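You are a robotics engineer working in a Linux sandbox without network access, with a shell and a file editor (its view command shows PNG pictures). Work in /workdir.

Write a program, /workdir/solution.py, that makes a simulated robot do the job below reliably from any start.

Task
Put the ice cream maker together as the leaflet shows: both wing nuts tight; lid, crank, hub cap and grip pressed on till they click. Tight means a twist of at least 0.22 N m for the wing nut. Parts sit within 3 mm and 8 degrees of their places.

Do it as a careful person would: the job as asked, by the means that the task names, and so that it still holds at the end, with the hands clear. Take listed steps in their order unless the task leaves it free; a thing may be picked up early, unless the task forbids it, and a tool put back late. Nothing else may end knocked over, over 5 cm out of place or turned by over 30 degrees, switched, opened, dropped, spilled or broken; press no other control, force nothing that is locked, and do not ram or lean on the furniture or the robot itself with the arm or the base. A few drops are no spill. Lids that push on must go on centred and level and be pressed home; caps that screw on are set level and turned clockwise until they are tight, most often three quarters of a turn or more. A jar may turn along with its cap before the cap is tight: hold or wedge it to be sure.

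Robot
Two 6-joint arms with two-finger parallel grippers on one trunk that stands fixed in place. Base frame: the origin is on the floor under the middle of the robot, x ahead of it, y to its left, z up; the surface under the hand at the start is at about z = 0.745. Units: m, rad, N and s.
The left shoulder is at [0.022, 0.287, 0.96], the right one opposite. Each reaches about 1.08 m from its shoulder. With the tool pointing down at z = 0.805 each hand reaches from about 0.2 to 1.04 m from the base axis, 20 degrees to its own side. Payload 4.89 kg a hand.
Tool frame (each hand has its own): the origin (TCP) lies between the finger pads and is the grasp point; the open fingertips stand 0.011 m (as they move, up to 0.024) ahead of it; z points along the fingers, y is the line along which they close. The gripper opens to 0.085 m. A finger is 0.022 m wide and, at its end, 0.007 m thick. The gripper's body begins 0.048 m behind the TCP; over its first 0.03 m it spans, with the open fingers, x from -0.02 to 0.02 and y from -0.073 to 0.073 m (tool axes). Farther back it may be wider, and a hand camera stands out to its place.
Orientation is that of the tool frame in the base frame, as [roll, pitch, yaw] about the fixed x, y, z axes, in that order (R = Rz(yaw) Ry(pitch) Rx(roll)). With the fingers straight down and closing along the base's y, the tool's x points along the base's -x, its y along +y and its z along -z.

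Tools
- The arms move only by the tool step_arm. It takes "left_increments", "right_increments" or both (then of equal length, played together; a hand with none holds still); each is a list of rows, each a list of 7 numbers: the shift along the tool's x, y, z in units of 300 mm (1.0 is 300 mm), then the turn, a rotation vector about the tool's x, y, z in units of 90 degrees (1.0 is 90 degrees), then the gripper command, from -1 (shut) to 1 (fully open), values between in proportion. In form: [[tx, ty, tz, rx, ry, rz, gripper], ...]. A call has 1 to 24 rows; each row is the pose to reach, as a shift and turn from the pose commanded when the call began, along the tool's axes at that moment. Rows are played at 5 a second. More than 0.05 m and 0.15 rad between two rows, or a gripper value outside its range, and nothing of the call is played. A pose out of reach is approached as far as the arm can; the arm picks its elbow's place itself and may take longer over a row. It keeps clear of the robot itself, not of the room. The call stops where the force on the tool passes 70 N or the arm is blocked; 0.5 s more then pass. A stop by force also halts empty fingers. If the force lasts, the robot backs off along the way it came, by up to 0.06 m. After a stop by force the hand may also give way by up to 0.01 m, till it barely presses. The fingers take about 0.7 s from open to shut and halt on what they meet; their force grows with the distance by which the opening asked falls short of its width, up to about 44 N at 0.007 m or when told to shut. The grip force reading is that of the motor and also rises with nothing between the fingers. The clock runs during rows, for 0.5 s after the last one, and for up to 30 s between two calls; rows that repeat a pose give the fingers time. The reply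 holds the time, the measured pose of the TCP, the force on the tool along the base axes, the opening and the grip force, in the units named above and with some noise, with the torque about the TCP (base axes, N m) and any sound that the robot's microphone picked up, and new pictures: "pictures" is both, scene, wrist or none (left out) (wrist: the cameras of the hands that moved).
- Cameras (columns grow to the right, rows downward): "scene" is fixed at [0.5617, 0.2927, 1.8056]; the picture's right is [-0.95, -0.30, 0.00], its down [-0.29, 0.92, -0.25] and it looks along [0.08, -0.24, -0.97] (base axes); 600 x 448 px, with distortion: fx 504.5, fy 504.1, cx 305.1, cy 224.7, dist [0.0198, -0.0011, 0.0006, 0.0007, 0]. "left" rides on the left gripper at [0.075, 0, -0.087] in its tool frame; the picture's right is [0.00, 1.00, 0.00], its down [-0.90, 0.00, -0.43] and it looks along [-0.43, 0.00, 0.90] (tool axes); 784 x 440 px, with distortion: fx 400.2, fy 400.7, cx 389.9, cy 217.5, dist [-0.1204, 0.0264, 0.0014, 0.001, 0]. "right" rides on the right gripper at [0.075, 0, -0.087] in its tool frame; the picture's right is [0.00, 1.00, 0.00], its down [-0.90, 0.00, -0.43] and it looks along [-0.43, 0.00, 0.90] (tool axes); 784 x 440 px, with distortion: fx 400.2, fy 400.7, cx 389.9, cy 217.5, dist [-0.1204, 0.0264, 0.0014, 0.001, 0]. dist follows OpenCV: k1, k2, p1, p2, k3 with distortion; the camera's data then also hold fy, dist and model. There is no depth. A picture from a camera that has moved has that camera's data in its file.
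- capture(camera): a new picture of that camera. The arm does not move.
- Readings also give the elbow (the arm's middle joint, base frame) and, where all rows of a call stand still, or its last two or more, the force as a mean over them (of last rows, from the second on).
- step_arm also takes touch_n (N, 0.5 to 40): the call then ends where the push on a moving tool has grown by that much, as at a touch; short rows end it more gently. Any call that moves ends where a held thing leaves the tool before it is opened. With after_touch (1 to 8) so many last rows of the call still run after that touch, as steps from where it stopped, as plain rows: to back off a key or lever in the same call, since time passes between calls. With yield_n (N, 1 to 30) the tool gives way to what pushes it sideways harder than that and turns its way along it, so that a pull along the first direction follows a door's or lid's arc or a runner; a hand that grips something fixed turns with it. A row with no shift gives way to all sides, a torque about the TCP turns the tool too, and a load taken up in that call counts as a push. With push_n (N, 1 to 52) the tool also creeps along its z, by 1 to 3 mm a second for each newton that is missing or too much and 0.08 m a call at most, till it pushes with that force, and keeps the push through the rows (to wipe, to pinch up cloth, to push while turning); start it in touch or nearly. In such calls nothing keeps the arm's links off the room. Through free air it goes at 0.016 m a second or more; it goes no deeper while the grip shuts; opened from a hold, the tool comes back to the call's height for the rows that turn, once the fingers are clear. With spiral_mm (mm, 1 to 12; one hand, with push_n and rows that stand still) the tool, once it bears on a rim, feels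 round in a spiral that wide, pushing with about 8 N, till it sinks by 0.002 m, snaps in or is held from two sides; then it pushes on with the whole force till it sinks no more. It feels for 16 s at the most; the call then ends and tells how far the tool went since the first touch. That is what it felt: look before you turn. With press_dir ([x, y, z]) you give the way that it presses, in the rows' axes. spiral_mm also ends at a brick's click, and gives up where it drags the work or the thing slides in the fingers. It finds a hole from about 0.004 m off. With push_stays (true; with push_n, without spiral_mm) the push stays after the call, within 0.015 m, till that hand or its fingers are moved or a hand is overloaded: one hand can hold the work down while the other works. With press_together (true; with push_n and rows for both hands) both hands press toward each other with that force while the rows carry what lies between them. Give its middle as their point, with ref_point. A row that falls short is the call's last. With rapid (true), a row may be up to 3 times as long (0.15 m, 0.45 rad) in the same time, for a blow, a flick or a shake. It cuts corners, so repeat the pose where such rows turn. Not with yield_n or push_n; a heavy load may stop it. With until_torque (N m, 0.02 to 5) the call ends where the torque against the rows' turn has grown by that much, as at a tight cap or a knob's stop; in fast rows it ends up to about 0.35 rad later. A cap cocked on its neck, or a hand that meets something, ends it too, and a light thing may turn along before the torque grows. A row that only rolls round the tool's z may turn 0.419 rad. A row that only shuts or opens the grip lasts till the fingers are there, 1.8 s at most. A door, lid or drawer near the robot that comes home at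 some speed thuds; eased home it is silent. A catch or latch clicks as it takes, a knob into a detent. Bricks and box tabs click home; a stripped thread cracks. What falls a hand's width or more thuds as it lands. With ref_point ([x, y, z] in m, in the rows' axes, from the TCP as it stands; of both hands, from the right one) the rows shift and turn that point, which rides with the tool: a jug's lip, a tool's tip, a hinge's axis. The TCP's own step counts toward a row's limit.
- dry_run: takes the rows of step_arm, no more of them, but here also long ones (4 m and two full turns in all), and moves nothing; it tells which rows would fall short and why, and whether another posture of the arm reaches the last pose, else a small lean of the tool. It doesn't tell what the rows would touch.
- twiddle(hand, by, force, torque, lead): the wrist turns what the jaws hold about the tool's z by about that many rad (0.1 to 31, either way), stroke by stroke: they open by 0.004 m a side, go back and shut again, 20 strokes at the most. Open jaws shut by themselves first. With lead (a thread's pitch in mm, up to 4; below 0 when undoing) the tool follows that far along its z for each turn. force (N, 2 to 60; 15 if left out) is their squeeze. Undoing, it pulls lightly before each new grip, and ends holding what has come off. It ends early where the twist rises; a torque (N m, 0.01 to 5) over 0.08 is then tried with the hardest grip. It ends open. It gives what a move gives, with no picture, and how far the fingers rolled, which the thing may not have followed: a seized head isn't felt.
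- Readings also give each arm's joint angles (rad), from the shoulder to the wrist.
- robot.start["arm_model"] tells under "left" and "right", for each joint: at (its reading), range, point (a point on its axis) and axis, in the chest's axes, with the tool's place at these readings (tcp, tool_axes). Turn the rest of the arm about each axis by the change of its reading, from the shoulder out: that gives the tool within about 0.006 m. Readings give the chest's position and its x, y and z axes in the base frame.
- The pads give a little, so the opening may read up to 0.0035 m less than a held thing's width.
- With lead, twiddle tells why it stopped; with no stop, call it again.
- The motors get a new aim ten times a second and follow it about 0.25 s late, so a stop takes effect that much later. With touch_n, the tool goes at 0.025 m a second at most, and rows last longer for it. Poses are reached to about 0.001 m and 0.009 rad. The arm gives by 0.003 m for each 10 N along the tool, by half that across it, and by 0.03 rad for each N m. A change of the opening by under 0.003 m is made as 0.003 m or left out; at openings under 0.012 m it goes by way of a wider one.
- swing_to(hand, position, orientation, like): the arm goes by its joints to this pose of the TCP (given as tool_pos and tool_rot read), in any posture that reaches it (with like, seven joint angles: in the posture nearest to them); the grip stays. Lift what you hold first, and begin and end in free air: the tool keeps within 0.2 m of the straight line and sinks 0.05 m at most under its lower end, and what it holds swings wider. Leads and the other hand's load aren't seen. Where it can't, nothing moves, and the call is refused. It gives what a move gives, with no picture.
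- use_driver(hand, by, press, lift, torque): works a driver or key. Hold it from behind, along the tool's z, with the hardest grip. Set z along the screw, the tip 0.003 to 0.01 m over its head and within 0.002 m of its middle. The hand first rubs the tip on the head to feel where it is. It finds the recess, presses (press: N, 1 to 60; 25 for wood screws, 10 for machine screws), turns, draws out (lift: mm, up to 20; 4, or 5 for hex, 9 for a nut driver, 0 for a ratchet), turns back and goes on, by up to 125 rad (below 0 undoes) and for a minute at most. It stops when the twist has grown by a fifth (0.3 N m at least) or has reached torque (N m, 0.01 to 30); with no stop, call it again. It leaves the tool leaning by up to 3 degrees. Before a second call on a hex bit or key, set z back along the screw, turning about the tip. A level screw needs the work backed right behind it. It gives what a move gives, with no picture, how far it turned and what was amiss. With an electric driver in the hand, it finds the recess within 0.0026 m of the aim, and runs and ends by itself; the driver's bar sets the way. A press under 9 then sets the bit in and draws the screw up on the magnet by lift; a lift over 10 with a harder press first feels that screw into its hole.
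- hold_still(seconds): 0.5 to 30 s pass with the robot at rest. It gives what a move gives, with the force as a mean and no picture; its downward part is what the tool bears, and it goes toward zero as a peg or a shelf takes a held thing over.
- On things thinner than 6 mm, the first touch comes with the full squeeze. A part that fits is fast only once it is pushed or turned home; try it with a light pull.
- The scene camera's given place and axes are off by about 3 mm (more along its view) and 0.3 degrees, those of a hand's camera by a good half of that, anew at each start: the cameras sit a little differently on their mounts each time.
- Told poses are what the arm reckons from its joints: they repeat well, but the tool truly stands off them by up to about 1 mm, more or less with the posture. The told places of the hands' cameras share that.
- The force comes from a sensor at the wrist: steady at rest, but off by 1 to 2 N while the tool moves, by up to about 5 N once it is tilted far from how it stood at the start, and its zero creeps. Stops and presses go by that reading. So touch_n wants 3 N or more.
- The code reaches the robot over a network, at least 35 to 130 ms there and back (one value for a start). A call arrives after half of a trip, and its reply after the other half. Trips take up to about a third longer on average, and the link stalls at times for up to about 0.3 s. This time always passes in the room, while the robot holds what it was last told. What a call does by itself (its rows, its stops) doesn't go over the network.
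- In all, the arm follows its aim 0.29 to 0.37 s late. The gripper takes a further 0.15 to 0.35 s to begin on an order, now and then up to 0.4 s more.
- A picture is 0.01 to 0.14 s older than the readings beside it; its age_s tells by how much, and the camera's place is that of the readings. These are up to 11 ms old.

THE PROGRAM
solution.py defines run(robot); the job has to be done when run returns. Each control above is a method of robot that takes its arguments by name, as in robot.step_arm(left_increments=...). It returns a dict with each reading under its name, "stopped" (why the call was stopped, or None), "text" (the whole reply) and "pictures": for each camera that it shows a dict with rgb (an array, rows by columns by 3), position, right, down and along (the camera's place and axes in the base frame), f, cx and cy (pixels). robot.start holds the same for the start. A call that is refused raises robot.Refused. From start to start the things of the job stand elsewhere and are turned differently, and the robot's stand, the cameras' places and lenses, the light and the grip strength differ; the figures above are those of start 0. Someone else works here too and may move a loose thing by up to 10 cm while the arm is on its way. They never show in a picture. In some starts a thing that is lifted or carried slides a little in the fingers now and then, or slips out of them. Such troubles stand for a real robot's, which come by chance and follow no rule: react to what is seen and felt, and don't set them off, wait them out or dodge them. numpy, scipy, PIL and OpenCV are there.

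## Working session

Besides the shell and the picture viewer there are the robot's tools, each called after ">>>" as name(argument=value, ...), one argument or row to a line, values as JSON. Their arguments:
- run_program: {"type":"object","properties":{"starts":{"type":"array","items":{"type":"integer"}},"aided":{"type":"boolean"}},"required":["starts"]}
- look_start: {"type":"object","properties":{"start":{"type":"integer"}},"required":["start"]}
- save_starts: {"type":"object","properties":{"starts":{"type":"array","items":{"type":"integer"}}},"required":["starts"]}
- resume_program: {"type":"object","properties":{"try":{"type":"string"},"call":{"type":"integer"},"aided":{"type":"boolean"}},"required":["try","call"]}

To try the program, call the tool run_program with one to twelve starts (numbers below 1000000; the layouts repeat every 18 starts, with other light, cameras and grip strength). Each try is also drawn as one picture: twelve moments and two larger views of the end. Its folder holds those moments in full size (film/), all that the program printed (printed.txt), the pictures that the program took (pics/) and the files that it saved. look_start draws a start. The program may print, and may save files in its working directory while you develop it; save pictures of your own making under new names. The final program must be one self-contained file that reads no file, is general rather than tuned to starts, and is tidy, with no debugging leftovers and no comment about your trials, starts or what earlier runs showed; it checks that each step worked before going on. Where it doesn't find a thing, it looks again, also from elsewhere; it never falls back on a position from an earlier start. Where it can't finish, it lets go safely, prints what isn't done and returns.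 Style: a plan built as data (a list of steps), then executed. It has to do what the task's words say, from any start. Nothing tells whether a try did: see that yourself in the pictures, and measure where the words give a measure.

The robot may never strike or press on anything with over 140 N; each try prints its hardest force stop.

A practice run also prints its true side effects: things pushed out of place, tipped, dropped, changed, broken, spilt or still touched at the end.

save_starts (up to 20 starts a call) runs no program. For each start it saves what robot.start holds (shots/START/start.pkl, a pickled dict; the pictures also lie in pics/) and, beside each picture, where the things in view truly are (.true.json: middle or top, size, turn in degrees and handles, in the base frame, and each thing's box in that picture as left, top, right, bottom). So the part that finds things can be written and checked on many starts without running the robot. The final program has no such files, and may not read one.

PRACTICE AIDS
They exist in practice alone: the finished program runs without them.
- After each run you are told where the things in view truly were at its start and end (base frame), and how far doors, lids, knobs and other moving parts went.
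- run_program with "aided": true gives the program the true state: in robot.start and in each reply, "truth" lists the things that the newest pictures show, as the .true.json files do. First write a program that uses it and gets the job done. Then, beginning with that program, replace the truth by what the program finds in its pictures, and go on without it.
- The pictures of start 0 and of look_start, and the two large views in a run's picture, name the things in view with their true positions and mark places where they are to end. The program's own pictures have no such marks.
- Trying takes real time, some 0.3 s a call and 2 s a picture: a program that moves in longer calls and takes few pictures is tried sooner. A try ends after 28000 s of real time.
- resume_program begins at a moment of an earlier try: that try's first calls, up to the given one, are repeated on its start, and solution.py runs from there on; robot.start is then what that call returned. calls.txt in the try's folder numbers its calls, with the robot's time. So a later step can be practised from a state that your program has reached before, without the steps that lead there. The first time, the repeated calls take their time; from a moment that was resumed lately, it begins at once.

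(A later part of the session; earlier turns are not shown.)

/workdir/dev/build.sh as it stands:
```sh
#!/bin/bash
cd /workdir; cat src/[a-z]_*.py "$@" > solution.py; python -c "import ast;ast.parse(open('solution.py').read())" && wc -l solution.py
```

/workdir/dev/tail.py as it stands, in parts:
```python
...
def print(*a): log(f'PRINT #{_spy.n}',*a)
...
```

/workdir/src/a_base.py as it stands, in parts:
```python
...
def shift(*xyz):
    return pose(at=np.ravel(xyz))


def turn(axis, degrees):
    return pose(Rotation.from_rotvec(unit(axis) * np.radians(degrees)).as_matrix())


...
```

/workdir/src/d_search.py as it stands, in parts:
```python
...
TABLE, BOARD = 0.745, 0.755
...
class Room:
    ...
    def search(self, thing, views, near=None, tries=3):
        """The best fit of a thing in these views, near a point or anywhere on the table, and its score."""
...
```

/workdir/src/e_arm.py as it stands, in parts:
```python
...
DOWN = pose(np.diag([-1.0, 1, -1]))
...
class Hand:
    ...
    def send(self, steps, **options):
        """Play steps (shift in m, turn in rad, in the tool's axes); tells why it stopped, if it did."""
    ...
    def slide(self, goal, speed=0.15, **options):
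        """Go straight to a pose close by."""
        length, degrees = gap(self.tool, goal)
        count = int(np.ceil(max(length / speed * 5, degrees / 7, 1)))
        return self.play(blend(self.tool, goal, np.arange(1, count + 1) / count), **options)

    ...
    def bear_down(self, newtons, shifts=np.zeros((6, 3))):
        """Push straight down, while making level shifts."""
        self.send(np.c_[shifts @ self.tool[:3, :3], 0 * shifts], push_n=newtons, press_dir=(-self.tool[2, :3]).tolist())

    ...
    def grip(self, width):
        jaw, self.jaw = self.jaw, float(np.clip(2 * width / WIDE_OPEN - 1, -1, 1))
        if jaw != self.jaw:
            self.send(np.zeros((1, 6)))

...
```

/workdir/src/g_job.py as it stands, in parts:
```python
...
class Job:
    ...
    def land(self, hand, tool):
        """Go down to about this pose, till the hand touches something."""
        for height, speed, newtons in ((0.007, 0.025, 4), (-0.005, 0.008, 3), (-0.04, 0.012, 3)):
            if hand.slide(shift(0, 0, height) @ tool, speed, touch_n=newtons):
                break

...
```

View /workdir/runs/024_start107/film.png

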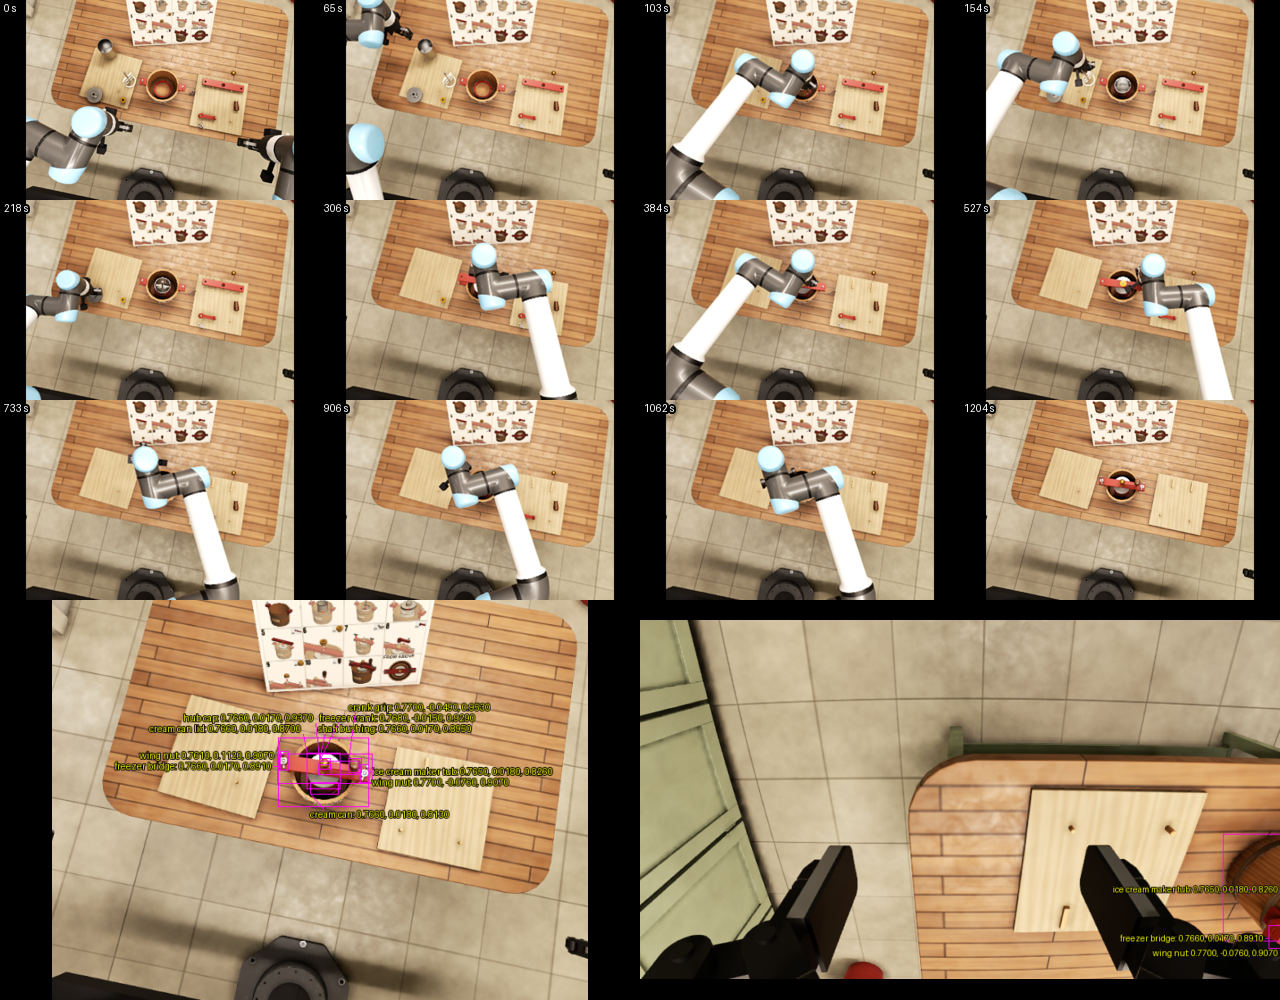

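```bash
cd /workdir; awk '/STEP second wing/{c++} c>=1' runs/024_start107/log.txt | grep -E "polish|take|took|PRINT|^   #(33[89]|34[01]) " | head -12 | cut -c1-200; echo; grep -E "polish|take|PRINT|survey|drag" runs/024_start111/log.txt | grep -E "crank|grip|survey" | cut -c1-170; echo; grep -E "polish|take|PRINT|survey|drag" runs/024_start122/log.txt | grep -E " can" | cut -c1-170
```

```text
 polish #335 second wing nut share=0.49 [54.  46.3 46.7] seen=[100.   93.5  97.7] c=[ 784.3 -143.6  757.2] yaw=-59 tilt=21.1 ERR=[ 0.3 -0.6  0.2] true yaw=121.0 tilt=21
 take #335 right second wing nut (0, 0, 6.5) open=42 cost=5.7 lean 21->40 tilt 21->0 [ 750. -200.  755.]
   #339 t=667.5 r n=10 p=[ 790.7 -147.3  784.1] F=[0.6, -0.9, 0.8] Mz=0.01 w=42.4 {'touch_n': 5}  
   #340 t=669.0 r n=4 p=[ 788.1 -145.7  777.2] F=[0.8, -1.1, 1.2] Mz=-0.01 w=42.4 {'touch_n': 5}  
   #341 t=671.2 r n=1 p=[ 789.6 -146.   780.1] F=[0.7, -3.6, 7.1] Mz=-0.12 w=4.0   
PRINT #342 second wing nut: the fingers didn't close on the second wing nut as they should
 polish #351 second wing nut share=0.53 [57.8 49.  53.1] seen=[100. 100. 100.] c=[ 780.  -135.7  754.6] yaw=-57 tilt=0.0 ERR=[-0.   0.3 -0.4] true yaw=123.0 tilt=0
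 take #351 right second wing nut (0, 0, 6.5) open=28 cost=5.2 lean 20->20 tilt 0->0 [ 750. -200.  755.]
 took #358 share=0.56 [56.] seen=[100.] w=17.9
 polish #372 second wing nut share=0.55 [51.3 53.3 59. ] seen=[100. 100. 100.] c=[ 749.9 -200.1  764.7] yaw=-0 tilt=0.0 ERR=[-0.1 -0.1 -0.3] true yaw=0.0 tilt=0
 take #378 right second wing nut (0, 0, 6.5) open=42 cost=0.0 lean 0->0 tilt 0->0 [761.5 107.1 896.9]
 took #384 share=0.54 [53.7] seen=[100.] w=17.9

survey #26 t=28.8 tub:1 bridge:1 crank:1 dasher:1 lid:2 can:1 bushing:1 cap:1 grip:1 nut:1 nut:1 tub=[690.  -49.4 826. ] yaw=-90 true=[-90.0] boards=[[64.0, -34.0], [66.0
 polish #473 crank share=0.55 [42.3 56.2 66.2] seen=[100.   94.8 100. ] c=[ 554.8 -211.2  763.9] yaw=-95 tilt=92.4 ERR=[-0.2 -0.2 -0.1] true yaw=-96.0 tilt=90
 take #473 right crank (66, 0, 37) open=31 cost=6.2 lean 50->44 tilt 92->12 [ 668.  -243.8  757.7]
 polish #493 crank share=0.60 [74.  51.4 55.2] seen=[ 99.6 100.  100. ] c=[ 650.2 -275.8  773.5] yaw=-121 tilt=13.4 ERR=[0.2 0.2 0.5] true yaw=-121.0 tilt=13
 take #499 right crank (0, 0, 12) open=50 cost=0.6 lean 13->0 tilt 13->0 [690.8 -48.3 905.7]
PRINT #507 crank: the crank slipped out of the fingers
survey #536 t=1039.3 tub:1 crank:1 cap:0 grip:1 tub=[689.5 -48.8 826. ] yaw=-92 true=[-92.0] boards=[[64.0, -34.0], [66.0, 22.0]]
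 polish #542 crank share=0.56 [62.  49.7 56.3] seen=[ 98.8 100.   99.2] c=[ 622.7 -239.2  767.2] yaw=-129 tilt=88.9 ERR=[-0.3  0.8  0.2] true yaw=-129.0 tilt=90
 take #542 right crank (66, 0, 37) open=31 cost=5.4 lean 50->40 tilt 89->12 [ 668.  -243.8  757.7]
 polish #562 crank share=0.56 [65.1 49.  54.4] seen=[100. 100. 100.] c=[ 648.9 -274.1  773.7] yaw=-119 tilt=12.4 ERR=[-0.1 -0.1  0.7] true yaw=-119.0 tilt=13
 take #568 right crank (0, 0, 12) open=50 cost=0.6 lean 12->0 tilt 12->0 [690.5 -47.9 905.5]
PRINT #575 crank: the crank slipped out of the fingers
survey #604 t=1159.1 tub:1 crank:1 cap:1 grip:1 tub=[689.5 -49.  826.1] yaw=-92 true=[-92.0] boards=[[64.0, -34.0], [66.0, 22.0]]
 polish #610 crank share=0.57 [62.3 49.7 58.9] seen=[ 98.8  99.2 100. ] c=[ 678.3 -274.4  767. ] yaw=-117 tilt=90.9 ERR=[-0.7 -0.4 -0. ] true yaw=-116.0 tilt=90
 take #610 right crank (66, 0, 37) open=31 cost=5.3 lean 50->42 tilt 91->12 [ 650.  -238.9  757.7]
 polish #630 crank share=0.63 [64.3 55.7 67.6] seen=[100. 100. 100.] c=[ 649.2 -275.2  773.7] yaw=-91 tilt=13.3 ERR=[0.2 0.8 0.7] true yaw=-91.0 tilt=13
 take #636 right crank (0, 0, 12) open=50 cost=0.8 lean 4->15 tilt 13->0 [690.3 -48.1 905.6]
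 polish #711 grip share=0.68 [59.3 72.7 70.7] seen=[100.  100.   94.2] c=[ 554.  -385.4  767.8] yaw=-79 tilt=86.0 ERR=[ 0.   0.6 -0.2] true yaw=-114.0 tilt=86
 take #711 right grip (0, 0, 36) open=50 cost=10.9 lean 25->66 tilt 86->0 [ 650. -275.  755.]
PRINT #719 grip: the grip slipped out of the fingers
survey #748 t=1420.0 tub:1 grip:1 tub=[689.2 -48.8 826. ] yaw=-92 true=[-92.0] boards=[[64.0, -34.0], [66.0, 22.0]]
 polish #754 grip share=0.72 [72.6 75.9 67. ] seen=[100. 100. 100.] c=[ 599.5 -334.2  767.7] yaw=-67 tilt=86.3 ERR=[-0.5  0.8 -0.3] true yaw=102.0 tilt=86
 take #754 right grip (0, 0, 36) open=50 cost=5.1 lean 40->46 tilt 86->0 [ 650. -275.  755.]
 polish #774 grip share=0.72 [77.9 70.  69.1] seen=[100. 100. 100.] c=[ 651.2 -275.9  780. ] yaw=129 tilt=0.0 ERR=[0.2 0.1 0. ] true yaw=116.0 tilt=0
 take #780 right grip (0, 0, 36) open=50 cost=0.0 lean 0->0 tilt 0->0 [ 688.3 -113.9  927.1]

survey #26 t=27.9 tub:1 bridge:2 crank:4 dasher:2 lid:2 can:1 bushing:2 cap:2 grip:2 nut:2 nut:4 tub=[648.7 -14.3 825. ] yaw=-92 true=[-92.0] boards=[[67.0, -30.0], [68.0
 polish #33 can share=0.68 [68.2 77.4 57.5] seen=[ 94.9 100.   94.9] c=[674.1 349.5 807.3] yaw=40 tilt=0.0 ERR=[-0.9  0.5  0.3] true yaw=-88.0 tilt=0
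 take #39 left can (0, 0, 92) open=85 cost=0.5 lean 0->0 tilt 0->0 [648.7 -14.3 759.5]
PRINT #45 can: the can slipped out of the fingers
survey #73 t=117.5 tub:1 bridge:2 crank:2 dasher:2 lid:2 can:2 bushing:2 cap:2 grip:2 nut:2 nut:4 tub=[648.6 -14.2 825. ] yaw=-92 true=[-92.0] boards=[[67.0, -30.0], [68.
 polish #80 can share=0.66 [66.4 73.4 58.4] seen=[ 98.2 100.   97.2] c=[672.  351.3 807.3] yaw=8 tilt=0.0 ERR=[-1.   1.3  0.3] true yaw=-89.0 tilt=0
 take #86 left can (0, 0, 92) open=85 cost=0.5 lean 0->0 tilt 0->0 [648.6 -14.2 759.5]
```

>>> run_program(
  starts=[120,123,124,125,127,133,134],
  aided=true,
)

```text
start 120: the program ran to its end; ended at 1253 s after 654 calls; force stops 0; side effects: none; picture: runs/025_start120/film.png
truly, at the start (base frame, m): ice cream maker tub middle [0.663, 0.098, 0.826], turned 113.0 degrees; cream can middle [0.74, 0.46, 0.807], turned -90.0 degrees; dasher middle [0.764, 0.298, 0.841], turned -139.0 degrees; freezer bridge middle [0.77, -0.19, 0.769], turned -90.0 degrees; shaft bushing middle [0.819, 0.46, 0.755], turned -69.0 degrees; cream can lid middle [0.623, 0.418, 0.767], turned 83.0 degrees; wing nut middle [0.662, -0.075, 0.765], turned -158.0 degrees; wing nut middle [0.645, -0.145, 0.765], turned 154.0 degrees; freezer crank middle [0.59, -0.138, 0.777], turned -90.0 degrees; hub cap middle [0.825, -0.234, 0.754], turned -64.0 degrees; crank grip middle [0.559, -0.253, 0.768], turned 37.0 degrees; first ice cream maker parts board middle [0.67, 0.39, 0.756], turned -90.0 degrees; second ice cream maker parts board middle [0.67, -0.19, 0.759], turned -90.0 degrees
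truly, at the end (base frame, m): ice cream maker tub middle [0.663, 0.099, 0.826], turned 111.0 degrees; cream can middle [0.664, 0.099, 0.813], turned -122.0 degrees; freezer bridge middle [0.662, 0.099, 0.891], turned -69.0 degrees; shaft bushing middle [0.662, 0.099, 0.895], turned -109.0 degrees; cream can lid middle [0.664, 0.099, 0.87], turned 44.0 degrees; wing nut middle [0.629, 0.187, 0.907], turned -158.0 degrees; wing nut middle [0.697, 0.011, 0.907], turned -171.0 degrees; freezer crank middle [0.65, 0.128, 0.929], turned 113.0 degrees; hub cap middle [0.663, 0.099, 0.937], turned -32.0 degrees; crank grip middle [0.637, 0.16, 0.953], turned 2.0 degrees; first ice cream maker parts board middle [0.67, 0.39, 0.756], turned -90.0 degrees

start 123: the program ran to its end; ended at 1258 s after 656 calls; force stops 0; side effects: none; picture: runs/025_start123/film.png
truly, at the start (base frame, m): ice cream maker tub middle [0.614, 0.085, 0.826], turned -95.0 degrees; cream can middle [0.709, 0.413, 0.807], turned 98.0 degrees; dasher middle [0.738, 0.304, 0.841], turned 58.0 degrees; freezer bridge middle [0.733, -0.155, 0.769], turned 78.0 degrees; shaft bushing middle [0.769, 0.506, 0.755], turned 95.0 degrees; cream can lid middle [0.505, 0.485, 0.767], turned -125.0 degrees; wing nut middle [0.626, -0.071, 0.765], turned -89.0 degrees; wing nut middle [0.567, -0.208, 0.765], turned 43.0 degrees; freezer crank middle [0.472, -0.157, 0.762], turned 46.0 degrees; hub cap middle [0.587, -0.304, 0.764], turned -25.0 degrees; crank grip middle [0.71, -0.344, 0.758], turned -75.0 degrees; first ice cream maker parts board middle [0.619, 0.426, 0.756], turned -91.0 degrees; second ice cream maker parts board middle [0.62, -0.19, 0.759], turned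 -90.0 degrees
truly, at the end (base frame, m): ice cream maker tub middle [0.614, 0.084, 0.826], turned -97.0 degrees; cream can middle [0.615, 0.085, 0.813], turned 61.0 degrees; dasher middle [0.615, 0.086, 0.851], turned 84.0 degrees; freezer bridge middle [0.614, 0.085, 0.891], turned 84.0 degrees; shaft bushing middle [0.614, 0.085, 0.895], turned 53.0 degrees; cream can lid middle [0.615, 0.085, 0.87], turned -179.0 degrees; wing nut middle [0.625, 0.177, 0.907], turned -158.0 degrees; wing nut middle [0.603, -0.009, 0.907], turned 10.0 degrees; freezer crank middle [0.61, 0.054, 0.929], turned -98.0 degrees; hub cap middle [0.615, 0.086, 0.939], turned 13.0 degrees; crank grip middle [0.606, 0.02, 0.953], turned 23.0 degrees; first ice cream maker parts board middle [0.619, 0.426, 0.756], turned -91.0 degrees

start 124: the program ran to its end; ended at 1457 s after 768 calls; force stops 0; side effects: none; picture: runs/025_start124/film.png
truly, at the start (base frame, m): ice cream maker tub middle [0.79, -0.05, 0.826], turned -90.0 degrees; cream can middle [0.759, 0.349, 0.807], turned 12.0 degrees; dasher middle [0.787, 0.129, 0.841], turned -121.0 degrees; freezer bridge middle [0.875, -0.317, 0.769], turned -86.0 degrees; shaft bushing middle [0.929, 0.365, 0.757], turned 61.0 degrees; cream can lid middle [0.634, 0.328, 0.767], turned -116.0 degrees; wing nut middle [0.782, -0.213, 0.765], turned -110.0 degrees; wing nut middle [0.624, -0.325, 0.759], turned -3.0 degrees; freezer crank middle [0.656, -0.208, 0.764], turned -100.0 degrees; hub cap middle [0.816, -0.497, 0.754], turned 131.0 degrees; crank grip middle [0.729, -0.355, 0.768], turned 104.0 degrees; second ice cream maker parts board middle [0.775, -0.325, 0.759], turned -86.0 degrees
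truly, at the end (base frame, m): ice cream maker tub middle [0.79, -0.052, 0.826], turned -92.0 degrees; cream can middle [0.79, -0.053, 0.813], turned -35.0 degrees; freezer bridge middle [0.791, -0.052, 0.891], turned 88.0 degrees; shaft bushing middle [0.79, -0.053, 0.895], turned 108.0 degrees; cream can lid middle [0.79, -0.053, 0.87], turned -144.0 degrees; wing nut middle [0.787, -0.146, 0.907], turned 176.0 degrees; wing nut middle [0.793, 0.042, 0.907], turned 19.0 degrees; freezer crank middle [0.79, -0.085, 0.929], turned -91.0 degrees; hub cap middle [0.79, -0.053, 0.937], turned 167.0 degrees; crank grip middle [0.789, -0.119, 0.953], turned 40.0 degrees

start 125: the program ran to its end; ended at 1333 s after 687 calls; force stops 0; side effects: none; picture: runs/025_start125/film.png
truly, at the start (base frame, m): ice cream maker tub middle [0.767, 0.016, 0.826], turned -88.0 degrees; cream can middle [0.907, 0.334, 0.807], turned 98.0 degrees; dasher middle [0.778, 0.197, 0.841], turned -30.0 degrees; freezer bridge middle [0.851, -0.291, 0.769], turned -90.0 degrees; shaft bushing middle [0.67, 0.204, 0.765], turned 176.0 degrees; cream can lid middle [0.668, 0.359, 0.767], turned 50.0 degrees; wing nut middle [0.784, -0.143, 0.757], turned 121.0 degrees; wing nut middle [0.62, -0.216, 0.765], turned 53.0 degrees; freezer crank middle [0.671, -0.239, 0.777], turned -90.0 degrees; hub cap middle [0.934, -0.34, 0.754], turned 129.0 degrees; crank grip middle [0.755, -0.376, 0.768], turned 93.0 degrees; second ice cream maker parts board middle [0.751, -0.291, 0.759], turned -90.0 degrees; first ice cream maker parts board middle [0.778, 0.298, 0.756], turned -95.0 degrees
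truly, at the end (base frame, m): ice cream maker tub middle [0.766, 0.015, 0.826], turned -89.0 degrees; cream can middle [0.767, 0.016, 0.813], turned 64.0 degrees; dasher middle [0.768, 0.015, 0.851], turned -87.0 degrees; freezer bridge middle [0.767, 0.015, 0.891], turned 91.0 degrees; shaft bushing middle [0.768, 0.015, 0.896], turned 179.0 degrees; cream can lid middle [0.767, 0.016, 0.87], turned 29.0 degrees; wing nut middle [0.765, 0.109, 0.907], turned -164.0 degrees; wing nut middle [0.768, -0.079, 0.907], turned 0.0 degrees; freezer crank middle [0.769, -0.017, 0.929], turned -88.0 degrees; hub cap middle [0.768, 0.015, 0.937], turned 151.0 degrees; crank grip middle [0.77, -0.051, 0.953], turned 47.0 degrees

start 127: the program ran to its end; ended at 1259 s after 657 calls; force stops 0; side effects: none; picture: runs/025_start127/film.png
truly, at the start (base frame, m): ice cream maker tub middle [0.72, 0.148, 0.826], turned -30.0 degrees; cream can middle [0.817, 0.509, 0.807], turned 69.0 degrees; dasher middle [0.886, 0.375, 0.841], turned -152.0 degrees; freezer bridge middle [0.87, -0.14, 0.769], turned -90.0 degrees; shaft bushing middle [0.711, 0.371, 0.765], turned -30.0 degrees; cream can lid middle [0.629, 0.569, 0.765], turned 26.0 degrees; wing nut middle [0.751, -0.019, 0.765], turned 168.0 degrees; wing nut middle [0.748, -0.112, 0.765], turned -177.0 degrees; freezer crank middle [0.69, -0.088, 0.777], turned -90.0 degrees; hub cap middle [0.726, -0.166, 0.764], turned 85.0 degrees; crank grip middle [0.736, -0.325, 0.758], turned -133.0 degrees; first ice cream maker parts board middle [0.767, 0.46, 0.756], turned -95.0 degrees; second ice cream maker parts board middle [0.77, -0.14, 0.759], turned -90.0 degrees
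truly, at the end (base frame, m): ice cream maker tub middle [0.72, 0.148, 0.826], turned -31.0 degrees; cream can middle [0.72, 0.149, 0.813], turned 38.0 degrees; freezer bridge middle [0.72, 0.149, 0.891], turned 149.0 degrees; shaft bushing middle [0.721, 0.149, 0.895], turned -50.0 degrees; cream can lid middle [0.72, 0.149, 0.87], turned -39.0 degrees; wing nut middle [0.64, 0.197, 0.907], turned -152.0 degrees; wing nut middle [0.801, 0.1, 0.907], turned 149.0 degrees; freezer crank middle [0.748, 0.133, 0.929], turned -31.0 degrees; hub cap middle [0.721, 0.15, 0.937], turned 108.0 degrees; crank grip middle [0.778, 0.116, 0.953], turned -174.0 degrees; first ice cream maker parts board middle [0.767, 0.46, 0.756], turned -95.0 degrees

start 133: the program ran to its end; ended at 1293 s after 718 calls; force stops 0; side effects: none; picture: runs/025_start133/film.png
truly, at the start (base frame, m): ice cream maker tub middle [0.72, -0.004, 0.826], turned 6.0 degrees; cream can middle [0.821, 0.309, 0.807], turned 70.0 degrees; dasher middle [0.735, 0.208, 0.841], turned -6.0 degrees; freezer bridge middle [0.837, -0.278, 0.769], turned -85.0 degrees; shaft bushing middle [0.622, 0.102, 0.755], turned 100.0 degrees; cream can lid middle [0.629, 0.294, 0.767], turned 45.0 degrees; wing nut middle [0.664, -0.185, 0.765], turned -24.0 degrees; wing nut middle [0.584, -0.272, 0.759], turned 24.0 degrees; freezer crank middle [0.574, -0.162, 0.757], turned -94.0 degrees; hub cap middle [0.778, -0.399, 0.764], turned -142.0 degrees; crank grip middle [0.724, -0.448, 0.758], turned 24.0 degrees; second ice cream maker parts board middle [0.738, -0.287, 0.759], turned -85.0 degrees; first ice cream maker parts board middle [0.704, 0.276, 0.756], turned -96.0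 degrees
truly, at the end (base frame, m): ice cream maker tub middle [0.72, -0.006, 0.826], turned 4.0 degrees; cream can middle [0.72, -0.004, 0.813], turned 50.0 degrees; dasher middle [0.72, -0.005, 0.851], turned 2.0 degrees; freezer bridge middle [0.719, -0.005, 0.891], turned 4.0 degrees; shaft bushing middle [0.72, -0.005, 0.895], turned -58.0 degrees; cream can lid middle [0.72, -0.004, 0.87], turned 22.0 degrees; wing nut middle [0.814, 0.001, 0.907], turned 5.0 degrees; wing nut middle [0.626, -0.012, 0.907], turned 0.0 degrees; freezer crank middle [0.751, -0.002, 0.929], turned 6.0 degrees; hub cap middle [0.72, -0.005, 0.937], turned -111.0 degrees; crank grip middle [0.785, 0.002, 0.953], turned -166.0 degrees
truly, parts that move: brown carton right bottom flap turns from 90 (shut) to 0 (open) degrees: -0 at the start, -0 to -0 on the way, -0 at the end; brown carton back bottom flap turns from 90 (shut) to 0 (open) degrees: 0 at the start, 0 to 0 on the way, 0 at the end; brown carton back wall turns from 90 (shut) to 0 (open) degrees: 178 at the start, 178 to 178 on the way, 178 at the end

start 134: the program ran to its end; ended at 1328 s after 672 calls; force stops 0; side effects: none; picture: runs/025_start134/film.png
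truly, at the start (base frame, m): ice cream maker tub middle [0.733, 0.045, 0.826], turned -88.0 degrees; cream can middle [0.75, 0.45, 0.807], turned -81.0 degrees; dasher middle [0.838, 0.276, 0.841], turned 90.0 degrees; freezer bridge middle [0.86, -0.18, 0.764], turned -53.0 degrees; shaft bushing middle [0.63, 0.279, 0.765], turned 3.0 degrees; cream can lid middle [0.594, 0.399, 0.767], turned -22.0 degrees; wing nut middle [0.636, -0.256, 0.765], turned 123.0 degrees; wing nut middle [0.699, -0.239, 0.765], turned 154.0 degrees; freezer crank middle [0.58, -0.156, 0.763], turned -25.0 degrees; hub cap middle [0.548, -0.326, 0.754], turned -93.0 degrees; crank grip middle [0.718, -0.425, 0.758], turned 53.0 degrees; second ice cream maker parts board middle [0.72, -0.24, 0.759], turned -90.0 degrees
truly, at the end (base frame, m): ice cream maker tub middle [0.733, 0.045, 0.826], turned -89.0 degrees; cream can middle [0.733, 0.045, 0.813], turned -116.0 degrees; freezer bridge middle [0.733, 0.045, 0.891], turned 91.0 degrees; shaft bushing middle [0.733, 0.045, 0.896], turned -7.0 degrees; cream can lid middle [0.733, 0.045, 0.87], turned -52.0 degrees; wing nut middle [0.734, -0.048, 0.907], turned -177.0 degrees; wing nut middle [0.732, 0.139, 0.907], turned -164.0 degrees; freezer crank middle [0.734, 0.013, 0.929], turned -90.0 degrees; hub cap middle [0.733, 0.045, 0.937], turned 152.0 degrees; crank grip middle [0.734, -0.021, 0.953], turned 39.0 degrees; first ice cream maker parts board middle [0.731, 0.374, 0.756], turned -77.0 degrees
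```

```bash
cd /workdir; for r in runs/025_start*; do echo "== $r"; grep -E "PRINT|Error| dip .*False|finished.*sounds=.*(pop|,)" $r/log.txt | cut -c1-150; done; awk '/STEP hub cap/{f=1} f' runs/025_start123/log.txt | grep -v -E " tub | sight " | cut -c1-190 | sed -n 8,60p
```

```text
== runs/025_start120
PRINT #358 second wing nut: the second wing nut slipped out of the fingers
PRINT #654 The ice cream maker is put together.
== runs/025_start123
PRINT #656 The ice cream maker is put together.
== runs/025_start124
PRINT #191 bushing: the bushing slipped out of the fingers
PRINT #641 hub cap: the hub cap slipped out of the fingers
PRINT #768 The ice cream maker is put together.
== runs/025_start125
PRINT #513 crank: the crank didn't click
PRINT #552 crank: the crank didn't click
PRINT #687 The ice cream maker is put together.
== runs/025_start127
PRINT #120 lid: the lid slipped out of the fingers
PRINT #657 The ice cream maker is put together.
== runs/025_start133
PRINT #283 first wing nut: the fingers met something on their way to the first wing nut
PRINT #718 The ice cream maker is put together.
== runs/025_start134
PRINT #672 The ice cream maker is put together.
 took #569 share=0.86 [86.1] seen=[100.] w=21.6
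 gauge #573 share=0.54 [53.9] seen=[73.8] shift [-0.   0.  -0.7] turn [ 0. -0.  0.]  c=[612.6  85.7 960.5] yaw=23 tilt=0.3 ERR=[-1.4 -1.3  0.5] true yaw=13.0 tilt=0
   #576 t=1127.3 r n=2 p=[611.4  84.6 966.8] F=[0.1, 0.4, 0.3] Mz=-0.06 w=21.6 {'touch_n': 4}  
   #578 t=1130.7 r n=7 p=[612.5  84.4 957.3] F=[0.2, 0.1, 0.3] Mz=-0.05 w=21.6 {'touch_n': 4}  
 ledge #578 9.4 calls=3 off=[ 0.2 -0.3] h=3.4
   #579 t=1132.1 r n=13 p=[612.5  84.4 956.6] F=[0.2, 0.2, 1.1] Mz=-0.05 w=21.6 {'touch_n': 4} the force on the tool changed by as muc 
 inserted #579 h=2.7
   #580 t=1134.0 r n=6 p=[612.8  84.5 956.3] F=[-1.2, -1.0, 12.6] Mz=-0.05 w=21.6 {'push_n': 12}  
   #581 t=1136.0 r n=6 p=[613.   84.5 956.2] F=[-2.6, -2.4, 21.9] Mz=-0.06 w=21.6 {'push_n': 22}  
   #582 t=1138.1 r n=1 p=[612.8  84.4 956.5] F=[0.2, 0.2, 0.3] Mz=-0.05 w=33.1   {'heard': 'snap'}
   #584 t=1141.2 r n=1 p=[612.4  84.3 980.4] F=[0.3, 0.1, 0.1] Mz=-0.07 w=85.2   
   #585 t=1143.4 r n=1 p=[612.4  84.4 980.4] F=[0.4, 0.2, 0.0] Mz=-0.06 w=0.0   
   #587 t=1146.9 r n=6 p=[613.5  84.8 979.5] F=[0.1, 0.5, 0.4] Mz=-0.03 w=0.0 {'touch_n': 4}  
   #588 t=1149.0 r n=9 p=[612.4  85.  970.9] F=[0.4, 0.9, 1.1] Mz=-0.04 w=0.0 {'touch_n': 3} the force on the tool changed by as muc 
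   #589 t=1151.0 r n=6 p=[612.5  85.1 970.6] F=[-3.9, -2.7, 25.4] Mz=-0.04 w=0.0 {'push_n': 25}  
   #591 t=1154.5 r n=1 p=[612.5  85.1 992.8] F=[0.2, 0.9, 0.1] Mz=-0.06 w=84.8   
 finished #591 h=2.7 sounds=snap
 examine #595 share=0.63 [56.2 69.5] seen=[100. 100.] off [0.5 0.2 2.2] c=[613.2  85.9 938.3] yaw=24 tilt=3.3 ERR=[-1.8 -0.1  0.3] true yaw=13.0 tilt=0
STEP grip t=1157.8 #595
 polish #602 grip share=0.67 [61.9 80.6 59. ] seen=[100. 100. 100.] c=[ 707.9 -343.1  757.4] yaw=-102 tilt=84.4 ERR=[-2.1  0.9 -0.6] true yaw=-75.0 tilt=86
 take #602 right grip (0, 0, 36) open=50 cost=7.7 lean 33->54 tilt 84->0 [ 625. -275.  755.]
   #603 t=1171.8 r n=1 p=[ 731.9 -434.2  823.9] F=[0.2, 0.6, 0.3] Mz=-0.05 w=50.8   
   #606 t=1176.6 r n=10 p=[ 687.5 -352.7  784.1] F=[1.4, 0.3, -0.1] Mz=0.03 w=50.8 {'touch_n': 5}  
   #607 t=1178.2 r n=4 p=[ 691.5 -349.5  777.7] F=[1.2, 0.3, -0.3] Mz=0.02 w=50.8 {'touch_n': 5}  
   #608 t=1179.7 r n=1 p=[ 691.4 -349.5  777.7] F=[1.2, 0.6, 0.0] Mz=0.01 w=26.4   
 took #608 share=0.64 [64.2] seen=[100.] w=26.4
 gauge #611 share=0.57 [56.8] seen=[90.8] shift [-0.5 -0.   0.3] turn [-0. -0. -0.]  c=[ 624.8 -275.1  805.3] yaw=30 tilt=0.1 ERR=[-0.2 -0.1  1.3] true yaw=6.0 tilt=2
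   #612 t=1187.4 r n=5 p=[ 643.  -270.3  806.2] F=[-1.2, 1.0, 0.1] Mz=0.04 w=26.4 {'touch_n': 4}  
   #613 t=1189.2 r n=9 p=[ 643.6 -269.9  800.5] F=[-1.3, 1.3, 0.4] Mz=0.07 w=26.4 {'touch_n': 3} the force on the tool changed by as muc 
   #614 t=1190.6 r n=1 p=[ 643.7 -269.9  800.4] F=[-1.3, 1.0, 0.0] Mz=0.03 w=38.0   
   #616 t=1193.9 r n=1 p=[ 671.1 -262.5  821. ] F=[-1.1, 1.1, -0.5] Mz=0.05 w=84.8   
 polish #622 grip share=0.79 [72.3 88.1 76.5] seen=[100. 100. 100.] c=[ 624.3 -275.3  779.7] yaw=-118 tilt=0.0 ERR=[-2.7 -0.3 -0.3] true yaw=6.0 tilt=0
 take #628 right grip (0, 0, 36) open=50 cost=0.0 lean 0->0 tilt 0->0 [603.6  19.7 927.1]
   #629 t=1208.9 r n=1 p=[ 562.8  100.8 1004.6] F=[0.5, 0.4, 0.7] Mz=-0.07 w=50.8   
   #633 t=1218.2 r n=10 p=[ 624.3 -275.3  811.8] F=[0.2, 0.6, 0.8] Mz=-0.04 w=50.8 {'touch_n': 5}  
   #634 t=1219.8 r n=4 p=[ 624.1 -275.3  804.1] F=[0.5, 1.1, 0.9] Mz=-0.06 w=51.2 {'touch_n': 5}  
   #635 t=1221.3 r n=1 p=[ 624.1 -275.3  804.2] F=[0.4, 1.0, 1.2] Mz=-0.06 w=26.4   
 took #635 share=0.87 [86.6] seen=[100.] w=26.4
 gauge #639 share=0.59 [59.] seen=[93.5] shift [ 0.  -0.  -1.2] turn [ 0.  0. -0.]  c=[603.4  19.7 990.9] yaw=-172 tilt=0.3 ERR=[-1.6 -0.3 -0.1] true yaw=22.0 tilt=0
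   #642 t=1233.9 r n=2 p=[ 603.9   19.8 1004. ] F=[0.1, 0.7, 0.3] Mz=-0.04 w=26.4 {'touch_n': 4}  
   #644 t=1237.2 r n=7 p=[604.   19.9 994.8] F=[0.0, 0.5, 0.9] Mz=-0.05 w=26.4 {'touch_n': 4}  
 ledge #644 24.4 calls=3 off=[ 0.4 -0.5] h=18.5
   #645 t=1238.8 r n=4 p=[603.5  19.8 982.9] F=[0.2, 0.7, 0.6] Mz=-0.04 w=26.4 {'touch_n': 4}  
   #646 t=1240.6 r n=15 p=[603.5  19.6 978.3] F=[0.0, 0.7, 1.7] Mz=-0.02 w=26.4 {'touch_n': 4} the force on the tool changed by as muc 
 inserted #646 h=2.0
   #647 t=1242.6 r n=6 p=[603.9  19.4 977.9] F=[-1.4, -1.5, 12.8] Mz=-0.03 w=26.4 {'push_n': 12}  
   #648 t=1244.5 r n=6 p=[604.3  19.3 975.8] F=[-1.9, -4.8, 21.9] Mz=-0.02 w=26.4 {'push_n': 22}  {'heard': 'snap'}
   #649 t=1246.3 r n=1 p=[604.1  19.5 974.9] F=[0.5, 0.7, 0.8] Mz=-0.03 w=38.4   
   #651 t=1249.6 r n=1 p=[ 603.5   20.  1000.7] F=[0.2, 0.7, 0.2] Mz=-0.06 w=85.2   
 finished #651 h=-0.5 sounds=snap
 examine #655 share=0.64 [59.6 68.1] seen=[100. 100.] off [-1.1 -0.1  1. ] c=[603.9  20.  952.8] yaw=-172 tilt=0.9 ERR=[-2.1  0.  -0.2] true yaw=23.0 tilt=0
PRINT #656 The ice cream maker is put together.
END t 1258.4 real 1584 cpu 101 MB 508
```

```bash
cd /workdir; cat > dev/clicks.py <<'E'
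import re,glob,sys
for f in sorted(glob.glob(sys.argv[1])):
    out=[]; part=None; z0=None
    for l in open(f):
        if l.startswith('STEP'): part=l.split()[1]; z0=None
        m=re.search(r'p=\[(.*?)\]',l); z=float(m[1].split()[2]) if m and l.startswith('   #') else None
        if z and 'force on the tool changed' in l: z0=z
        if 'heard' in l and ('snap' in l or 'pop' in l or 'click' in l):
            n=re.search(r"push_n': (\d+)",l); s=re.search(r"heard': '(.*?)'",l)[1]
            out.append(f"{part}:{n[1] if n else 'touch' if 'touch_n' in l else 'FREE'}{'' if s=='snap' else '<'+s+'>'}({z-z0 if z0 else 0:.1f})")
    print(f[5:-8],' '.join(out))
E
python dev/clicks.py 'runs/02[1-5]_start*/log.txt'; awk '/STEP crank/{f=1} /STEP hub/{f=0} f' runs/025_start125/log.txt | grep -E "STEP|push_n|inserted|examine|take|gauge|ledge|PRINT" | cut -c1-175
```

```text
021_start72 lid:22(-1.7) crank:36(-1.4) hub:22(-1.5) grip:22(-2.1)
021_start74 lid:22(-1.6)
021_start75 lid:22(-1.0) crank:22(-1.5) hub:22(-1.7)
021_start76 lid:22(-1.4)
021_start78 lid:25(-1.4) crank:25(-1.2) hub:22(-1.3) grip:12(-1.3)
021_start79 
021_start80 
021_start81 
021_start83 
021_start85 lid:36(-1.4)
021_start86 lid:22(-1.1) crank:36(-1.7) hub:36(-1.5) grip:12(-1.4)
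021_start88 
022_start103 lid:22(-1.6) crank:22(-1.6) hub:25(-1.4) grip:22(-2.1)
022_start106 lid:25(-1.1) crank:45(-1.3) hub:36<snap, pop>(-1.4) hub:FREE(13.1) grip:12(-1.6)
022_start92 lid:22(-1.2)
022_start94 lid:36(-1.4)
022_start97 lid:22(-2.3) crank:22(-1.9) hub:FREE(-1.4) grip:12(-1.5)
022_start98 lid:36(-1.6) crank:22(-5.2) hub:22(-1.7) grip:12(-1.1)
022_start99 lid:22(-1.3) crank:22(-1.4) hub:22(-1.6) grip:22(-1.9)
023_start101 lid:22(-1.3) crank:22(-1.6) hub:FREE(-1.3) grip:22(-2.0)
023_start107 
023_start117 lid:22(-1.4) crank:52(-2.0) hub:36(-1.5) grip:22(-1.9)
023_start121 lid:36(-1.0) crank:22(-1.5) hub:22(-1.5) grip:22(-1.7)
023_start92 lid:22(-1.5) crank:22(-1.4) hub:22(-1.0) grip:12(-1.5)
023_start94 lid:36(-1.3) crank:22(-1.3) hub:25(-1.4) grip:22(-2.6)
023_start96 lid:25(-1.1) crank:52(-1.5) hub:25(-1.2) grip:22(-1.9)
024_start107 lid:22(-2.3) crank:22(-1.4) hub:22(-1.4) grip:22(-2.0)
024_start108 lid:22(-1.3) crank:36(-1.6) hub:25(-1.2) grip:25(-1.6)
024_start109 lid:25(-1.4) crank:36(-1.2) hub:22(-1.4) grip:22(-2.2)
024_start111 lid:22(-1.3) crank:25(-1.3) hub:22(-1.1) grip:12(-1.2)
024_start113 lid:25(-1.4) crank:36(-1.3) hub:25(-1.3) grip:22(-2.1)
024_start118 lid:25(-1.7) crank:22(-1.4) hub:36(-1.8) grip:22(-2.0)
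024_start122 lid:25(-1.3) crank:36(-1.6) hub:22(-1.5) grip:touch(0.0)
025_start120 lid:22(-1.2) crank:36(-1.5) hub:25(-1.6) grip:12(-1.9)
025_start123 lid:22(-2.1) crank:36(-1.4) hub:FREE(-0.1) grip:22(-2.5)
025_start124 lid:22(-1.4) crank:36(-1.3) hub:22(-1.4) grip:12(-1.5)
025_start125 lid:22(-2.0) crank:52(-1.3) hub:22(-1.4) grip:12(-1.5)
025_start127 lid:22(-1.5) crank:36(-1.3) hub:25(-1.4) grip:12(-1.4)
025_start133 lid:25(-1.4) crank:36(-1.5) hub:22(-1.4) grip:22(-2.5)
025_start134 lid:36(-2.4) crank:52(-2.0) hub:22(-1.7) grip:12(-1.3)
STEP crank t=963.9 #470
 take #482 right crank (0, 0, 12) open=50 cost=0.6 lean 5->0 tilt 5->0 [767.3  15.7 905.4]
 gauge #492 share=0.55 [55.] seen=[95.7] shift [0.2 0.2 0.9] turn [ 0.  -0.5  0. ]  c=[768.1 -16.4 973.2] yaw=-89 tilt=0.3 ERR=[ 0.1  0.6 -0.8] true yaw=-89.0 tilt=1
 ledge #495 31 calls=2 off=[0.  0.2] h=25.7
 inserted #497 h=3.2
   #498 t=1014.5 r n=6 p=[767.   15.1 936.2] F=[-1.7, -0.8, 10.5] Mz=-0.02 w=26.0 {'push_n': 12}  
   #499 t=1016.5 r n=6 p=[767.   15.2 936.1] F=[-3.8, -2.1, 21.2] Mz=-0.03 w=26.0 {'push_n': 22}  
   #507 t=1031.2 r n=6 p=[767.8  15.6 953.3] F=[-3.1, -1.1, 24.4] Mz=-0.04 w=14.8 {'push_n': 25}  
   #508 t=1033.2 r n=6 p=[768.1  15.6 952.5] F=[-4.2, -1.8, 34.8] Mz=-0.08 w=15.3 {'push_n': 36}  
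   #509 t=1035.1 r n=6 p=[768.2  15.6 952.4] F=[-4.8, -2.4, 45.2] Mz=-0.07 w=15.3 {'push_n': 45}  
   #510 t=1037.1 r n=6 p=[768.1  15.6 952.3] F=[-4.9, -2.7, 52.4] Mz=-0.03 w=15.3 {'push_n': 52}  
   #511 t=1039.1 r n=6 p=[767.7  15.6 952.3] F=[-5.1, -1.8, 50.9] Mz=-0.02 w=15.3 {'push_n': 52}  
PRINT #513 crank: the crank didn't click
STEP crank t=1045.4 #515
 examine #519 share=0.53 [62.1 44.7] seen=[79.7 95.4] off [ 0.3 -0.   1.4] c=[768.9 -16.6 929.2] yaw=-89 tilt=1.4 ERR=[ 0.9 -0.6 -0.8] true yaw=-89.0 tilt=0
 take #519 right crank (0, 0, 12) open=50 cost=0.5 lean 1->0 tilt 1->0 [767.6  15.4 904.8]
 gauge #528 share=0.60 [59.8] seen=[94.8] shift [0.1 0.1 0. ] turn [-0.   0.5 -0. ]  c=[768.6 -16.8 973. ] yaw=-89 tilt=0.1 ERR=[-0.4 -0.8 -1. ] true yaw=-89.0 tilt=1
 ledge #534 31 calls=4 off=[-0.5  0. ] h=25.3
 inserted #536 h=1.4
   #537 t=1079.4 r n=6 p=[766.9  15.7 933.7] F=[-0.9, -0.1, 12.2] Mz=0.0 w=26.0 {'push_n': 12}  
   #538 t=1081.4 r n=6 p=[767.5  15.7 933.5] F=[-1.7, -1.4, 20.8] Mz=0.0 w=26.0 {'push_n': 22}  
   #546 t=1096.1 r n=6 p=[767.2  15.7 952.8] F=[-2.5, -0.7, 24.3] Mz=-0.03 w=14.8 {'push_n': 25}  
   #547 t=1098.1 r n=6 p=[767.   15.5 952.7] F=[-2.4, -0.1, 36.4] Mz=-0.04 w=14.8 {'push_n': 36}  
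   #548 t=1100.0 r n=6 p=[767.1  15.5 952.7] F=[-3.5, -0.9, 45.5] Mz=-0.05 w=15.3 {'push_n': 45}  
   #549 t=1102.0 r n=6 p=[767.1  15.5 952.7] F=[-3.8, -1.4, 52.7] Mz=-0.02 w=15.3 {'push_n': 52}  
   #550 t=1104.0 r n=6 p=[767.1  15.4 952.3] F=[-4.1, -1.1, 52.4] Mz=-0.04 w=15.3 {'push_n': 52}  
PRINT #552 crank: the crank didn't click
STEP crank t=1110.4 #554
 examine #558 share=0.51 [58.9 44.5] seen=[82.4 95.8] off [-0.2  0.   1.9] c=[768.5 -16.4 930.1] yaw=-89 tilt=1.1 ERR=[ 0.5 -0.4  0.1] true yaw=-89.0 tilt=0
 take #558 right crank (0, 0, 12) open=50 cost=0.5 lean 1->0 tilt 1->0 [767.5  15.6 905.2]
 gauge #567 share=0.57 [57.3] seen=[95.7] shift [0.2 0.2 1.2] turn [ 0.  -0.6  0. ]  c=[768.4 -16.5 973.7] yaw=-89 tilt=0.3 ERR=[ 0.4  0.5 -0.3] true yaw=-89.0 tilt=1
 ledge #573 31 calls=4 off=[0.4 0.3] h=26.1
 inserted #575 h=2.1
   #576 t=1144.5 r n=6 p=[767.8  15.7 934.6] F=[-1.5, -0.6, 10.9] Mz=-0.01 w=26.0 {'push_n': 12}  
   #577 t=1146.5 r n=6 p=[768.   15.7 934.4] F=[-3.3, -1.5, 21.3] Mz=-0.01 w=26.0 {'push_n': 22}  
   #585 t=1161.7 r n=6 p=[767.2  16.1 952.5] F=[-2.0, -0.5, 25.1] Mz=-0.01 w=14.8 {'push_n': 25}  
   #586 t=1163.7 r n=6 p=[767.   16.2 952.4] F=[-3.1, -2.1, 35.3] Mz=0.01 w=15.3 {'push_n': 36}  
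   #587 t=1165.6 r n=6 p=[767.1  15.9 952.2] F=[-4.2, -2.7, 45.8] Mz=0.0 w=15.3 {'push_n': 45}  
   #588 t=1167.6 r n=6 p=[767.1  16.  952.2] F=[-5.0, -3.1, 52.8] Mz=-0.02 w=15.5 {'push_n': 52}  
   #589 t=1169.5 r n=6 p=[766.8  16.  951.6] F=[-4.9, -3.6, 49.5] Mz=-0.01 w=15.5 {'push_n': 52}  {'heard': 'snap'}
 examine #595 share=0.51 [59.2 43.1] seen=[83.5 96.7] off [-0.3 -0.1  0.5] c=[768.7 -16.5 928.6] yaw=-89 tilt=1.4 ERR=[-0.3 -0.5 -0.4] true yaw=-89.0 tilt=0
```

```bash
cd /workdir; cat > /tmp/t.py <<'E'

def run(robot):
    job=Job(robot); hand=job.hands[1]
    hand.grip(0.015)
    for lean,(x,y) in ((0,(0.56,-0.45)),(15,(0.87,-0.42))):
        tool=shift(x,y,TABLE+0.024)@turn(Y,-lean)@DOWN
        hand.slide(shift(0,0,1.05-tool[2,3])@tool); hand.slide(shift(0,0,0.05)@tool,0.08)
        job.land(hand,shift(0,0,0.01)@tool); print('landed',hand.tool[:3,3].round(4),hand.force)
        hand.bear_down(52); print('52',hand.tool[:3,3].round(4),hand.force)
        down=-hand.tool[2,:3]
        for depth in (0.015,0.018):
            hand.send(np.outer(np.r_[np.linspace(0,1,12),1,1,1,1]*depth,(*down,0,0,0))); print(depth,hand.tool[:3,3].round(4),hand.force,hand.latest['stopped'])
            hand.send(np.outer(np.r_[-0.5,-1,-1]*depth,(*down,0,0,0))); print(' back',hand.tool[:3,3].round(4),hand.force)
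        hand.slide(shift(0,0,1.05-hand.tool[2,3])@hand.tool)
E
dev/build.sh /tmp/t.py
```

```text
2156 solution.py
```

>>> run_program(
  starts=[0],
  aided=true,
)

```text
start 0: the program ran to its end; ended at 58 s after 23 calls; force stops 2, the hardest at 77 N; side effects: none; picture: runs/026_start0/film.png
truly, at the start (base frame, m): ice cream maker tub middle [0.7, 0.015, 0.826], turned 178.0 degrees; cream can middle [0.854, 0.365, 0.807], turned 26.0 degrees; dasher middle [0.78, 0.175, 0.841], turned 124.0 degrees; freezer bridge middle [0.816, -0.248, 0.766], turned 168.0 degrees; shaft bushing middle [0.638, 0.221, 0.765], turned -131.0 degrees; cream can lid middle [0.639, 0.345, 0.767], turned 5.0 degrees; wing nut middle [0.753, -0.146, 0.765], turned -55.0 degrees; wing nut middle [0.592, -0.146, 0.765], turned 120.0 degrees; freezer crank middle [0.574, -0.219, 0.763], turned -14.0 degrees; hub cap middle [0.589, -0.352, 0.764], turned -22.0 degrees; crank grip middle [0.653, -0.323, 0.768], turned -130.0 degrees; second ice cream maker parts board middle [0.716, -0.275, 0.759], turned -91.0 degrees; first ice cream maker parts board middle [0.741, 0.28, 0.756], turned -90.0 degrees
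truly, at the end (base frame, m): ice cream maker tub middle [0.7, 0.015, 0.826], turned 178.0 degrees; cream can middle [0.854, 0.365, 0.807], turned 26.0 degrees; dasher middle [0.78, 0.175, 0.841], turned 124.0 degrees; freezer bridge middle [0.816, -0.248, 0.766], turned 168.0 degrees; shaft bushing middle [0.638, 0.221, 0.765], turned -131.0 degrees; cream can lid middle [0.639, 0.345, 0.767], turned 5.0 degrees; wing nut middle [0.753, -0.146, 0.765], turned -55.0 degrees; wing nut middle [0.592, -0.146, 0.765], turned 120.0 degrees; freezer crank middle [0.574, -0.219, 0.763], turned -14.0 degrees; hub cap middle [0.589, -0.352, 0.764], turned -22.0 degrees; crank grip middle [0.653, -0.323, 0.768], turned -130.0 degrees; second ice cream maker parts board middle [0.716, -0.275, 0.759], turned -91.0 degrees; first ice cream maker parts board middle [0.741, 0.28, 0.756], turned -90.0 degrees
landed [ 0.5598 -0.4499  0.7694] [0.  0.6 0.2]
52 [ 0.5606 -0.4497  0.7694] [-1.   1.7  1.4]
0.015 [ 0.5608 -0.4502  0.7692] [-10.5   1.7  41.8] None
 back [ 0.5609 -0.45    0.7693] [-1.6  1.1  3.4]
0.018 [ 0.5608 -0.4502  0.7692] [-12.3   2.2  49.4] None
 back [ 0.5609 -0.45    0.7694] [-1.5  1.1  3.2]
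landed [ 0.87   -0.42    0.7716] [0.1 0.9 1.6]
52 [ 0.8699 -0.4201  0.7714] [-12.9   1.8  51.6]
0.015 [ 0.8701 -0.4201  0.7716] [-5.   2.1  7.2] stopped in row 10 (right hand): the force on the tool passed its limit at 72 N (the readings are from after the stop); the commanded pose is now the measured one
 back [ 0.8715 -0.4208  0.7833] [ 0.   0.4 -0.5]
0.018 [ 0.8713 -0.4209  0.7714] [-3.   0.5 11.3] None
 back [ 0.8715 -0.4209  0.7836] [-0.4  0.5 -0.6]
```

```bash
cd /workdir; cut -c1-260 runs/026_start0/calls.txt | sed -n 4,22p
```

```text
4 10.5 s step_arm
5 13.1 s step_arm
6 14.6 s step_arm
7 16.8 s step_arm
8 20.8 s step_arm
9 22.1 s step_arm
10 26.1 s step_arm
11 27.5 s step_arm
12 30.4 s step_arm
13 33.6 s step_arm
14 37.6 s step_arm
15 39.9 s step_arm
16 42.5 s step_arm
17 43.8 s step_arm
18 45.8 s step_arm
19 48.4 s step_arm
20 49.8 s step_arm
21 53.8 s step_arm
22 55.1 s step_arm
```

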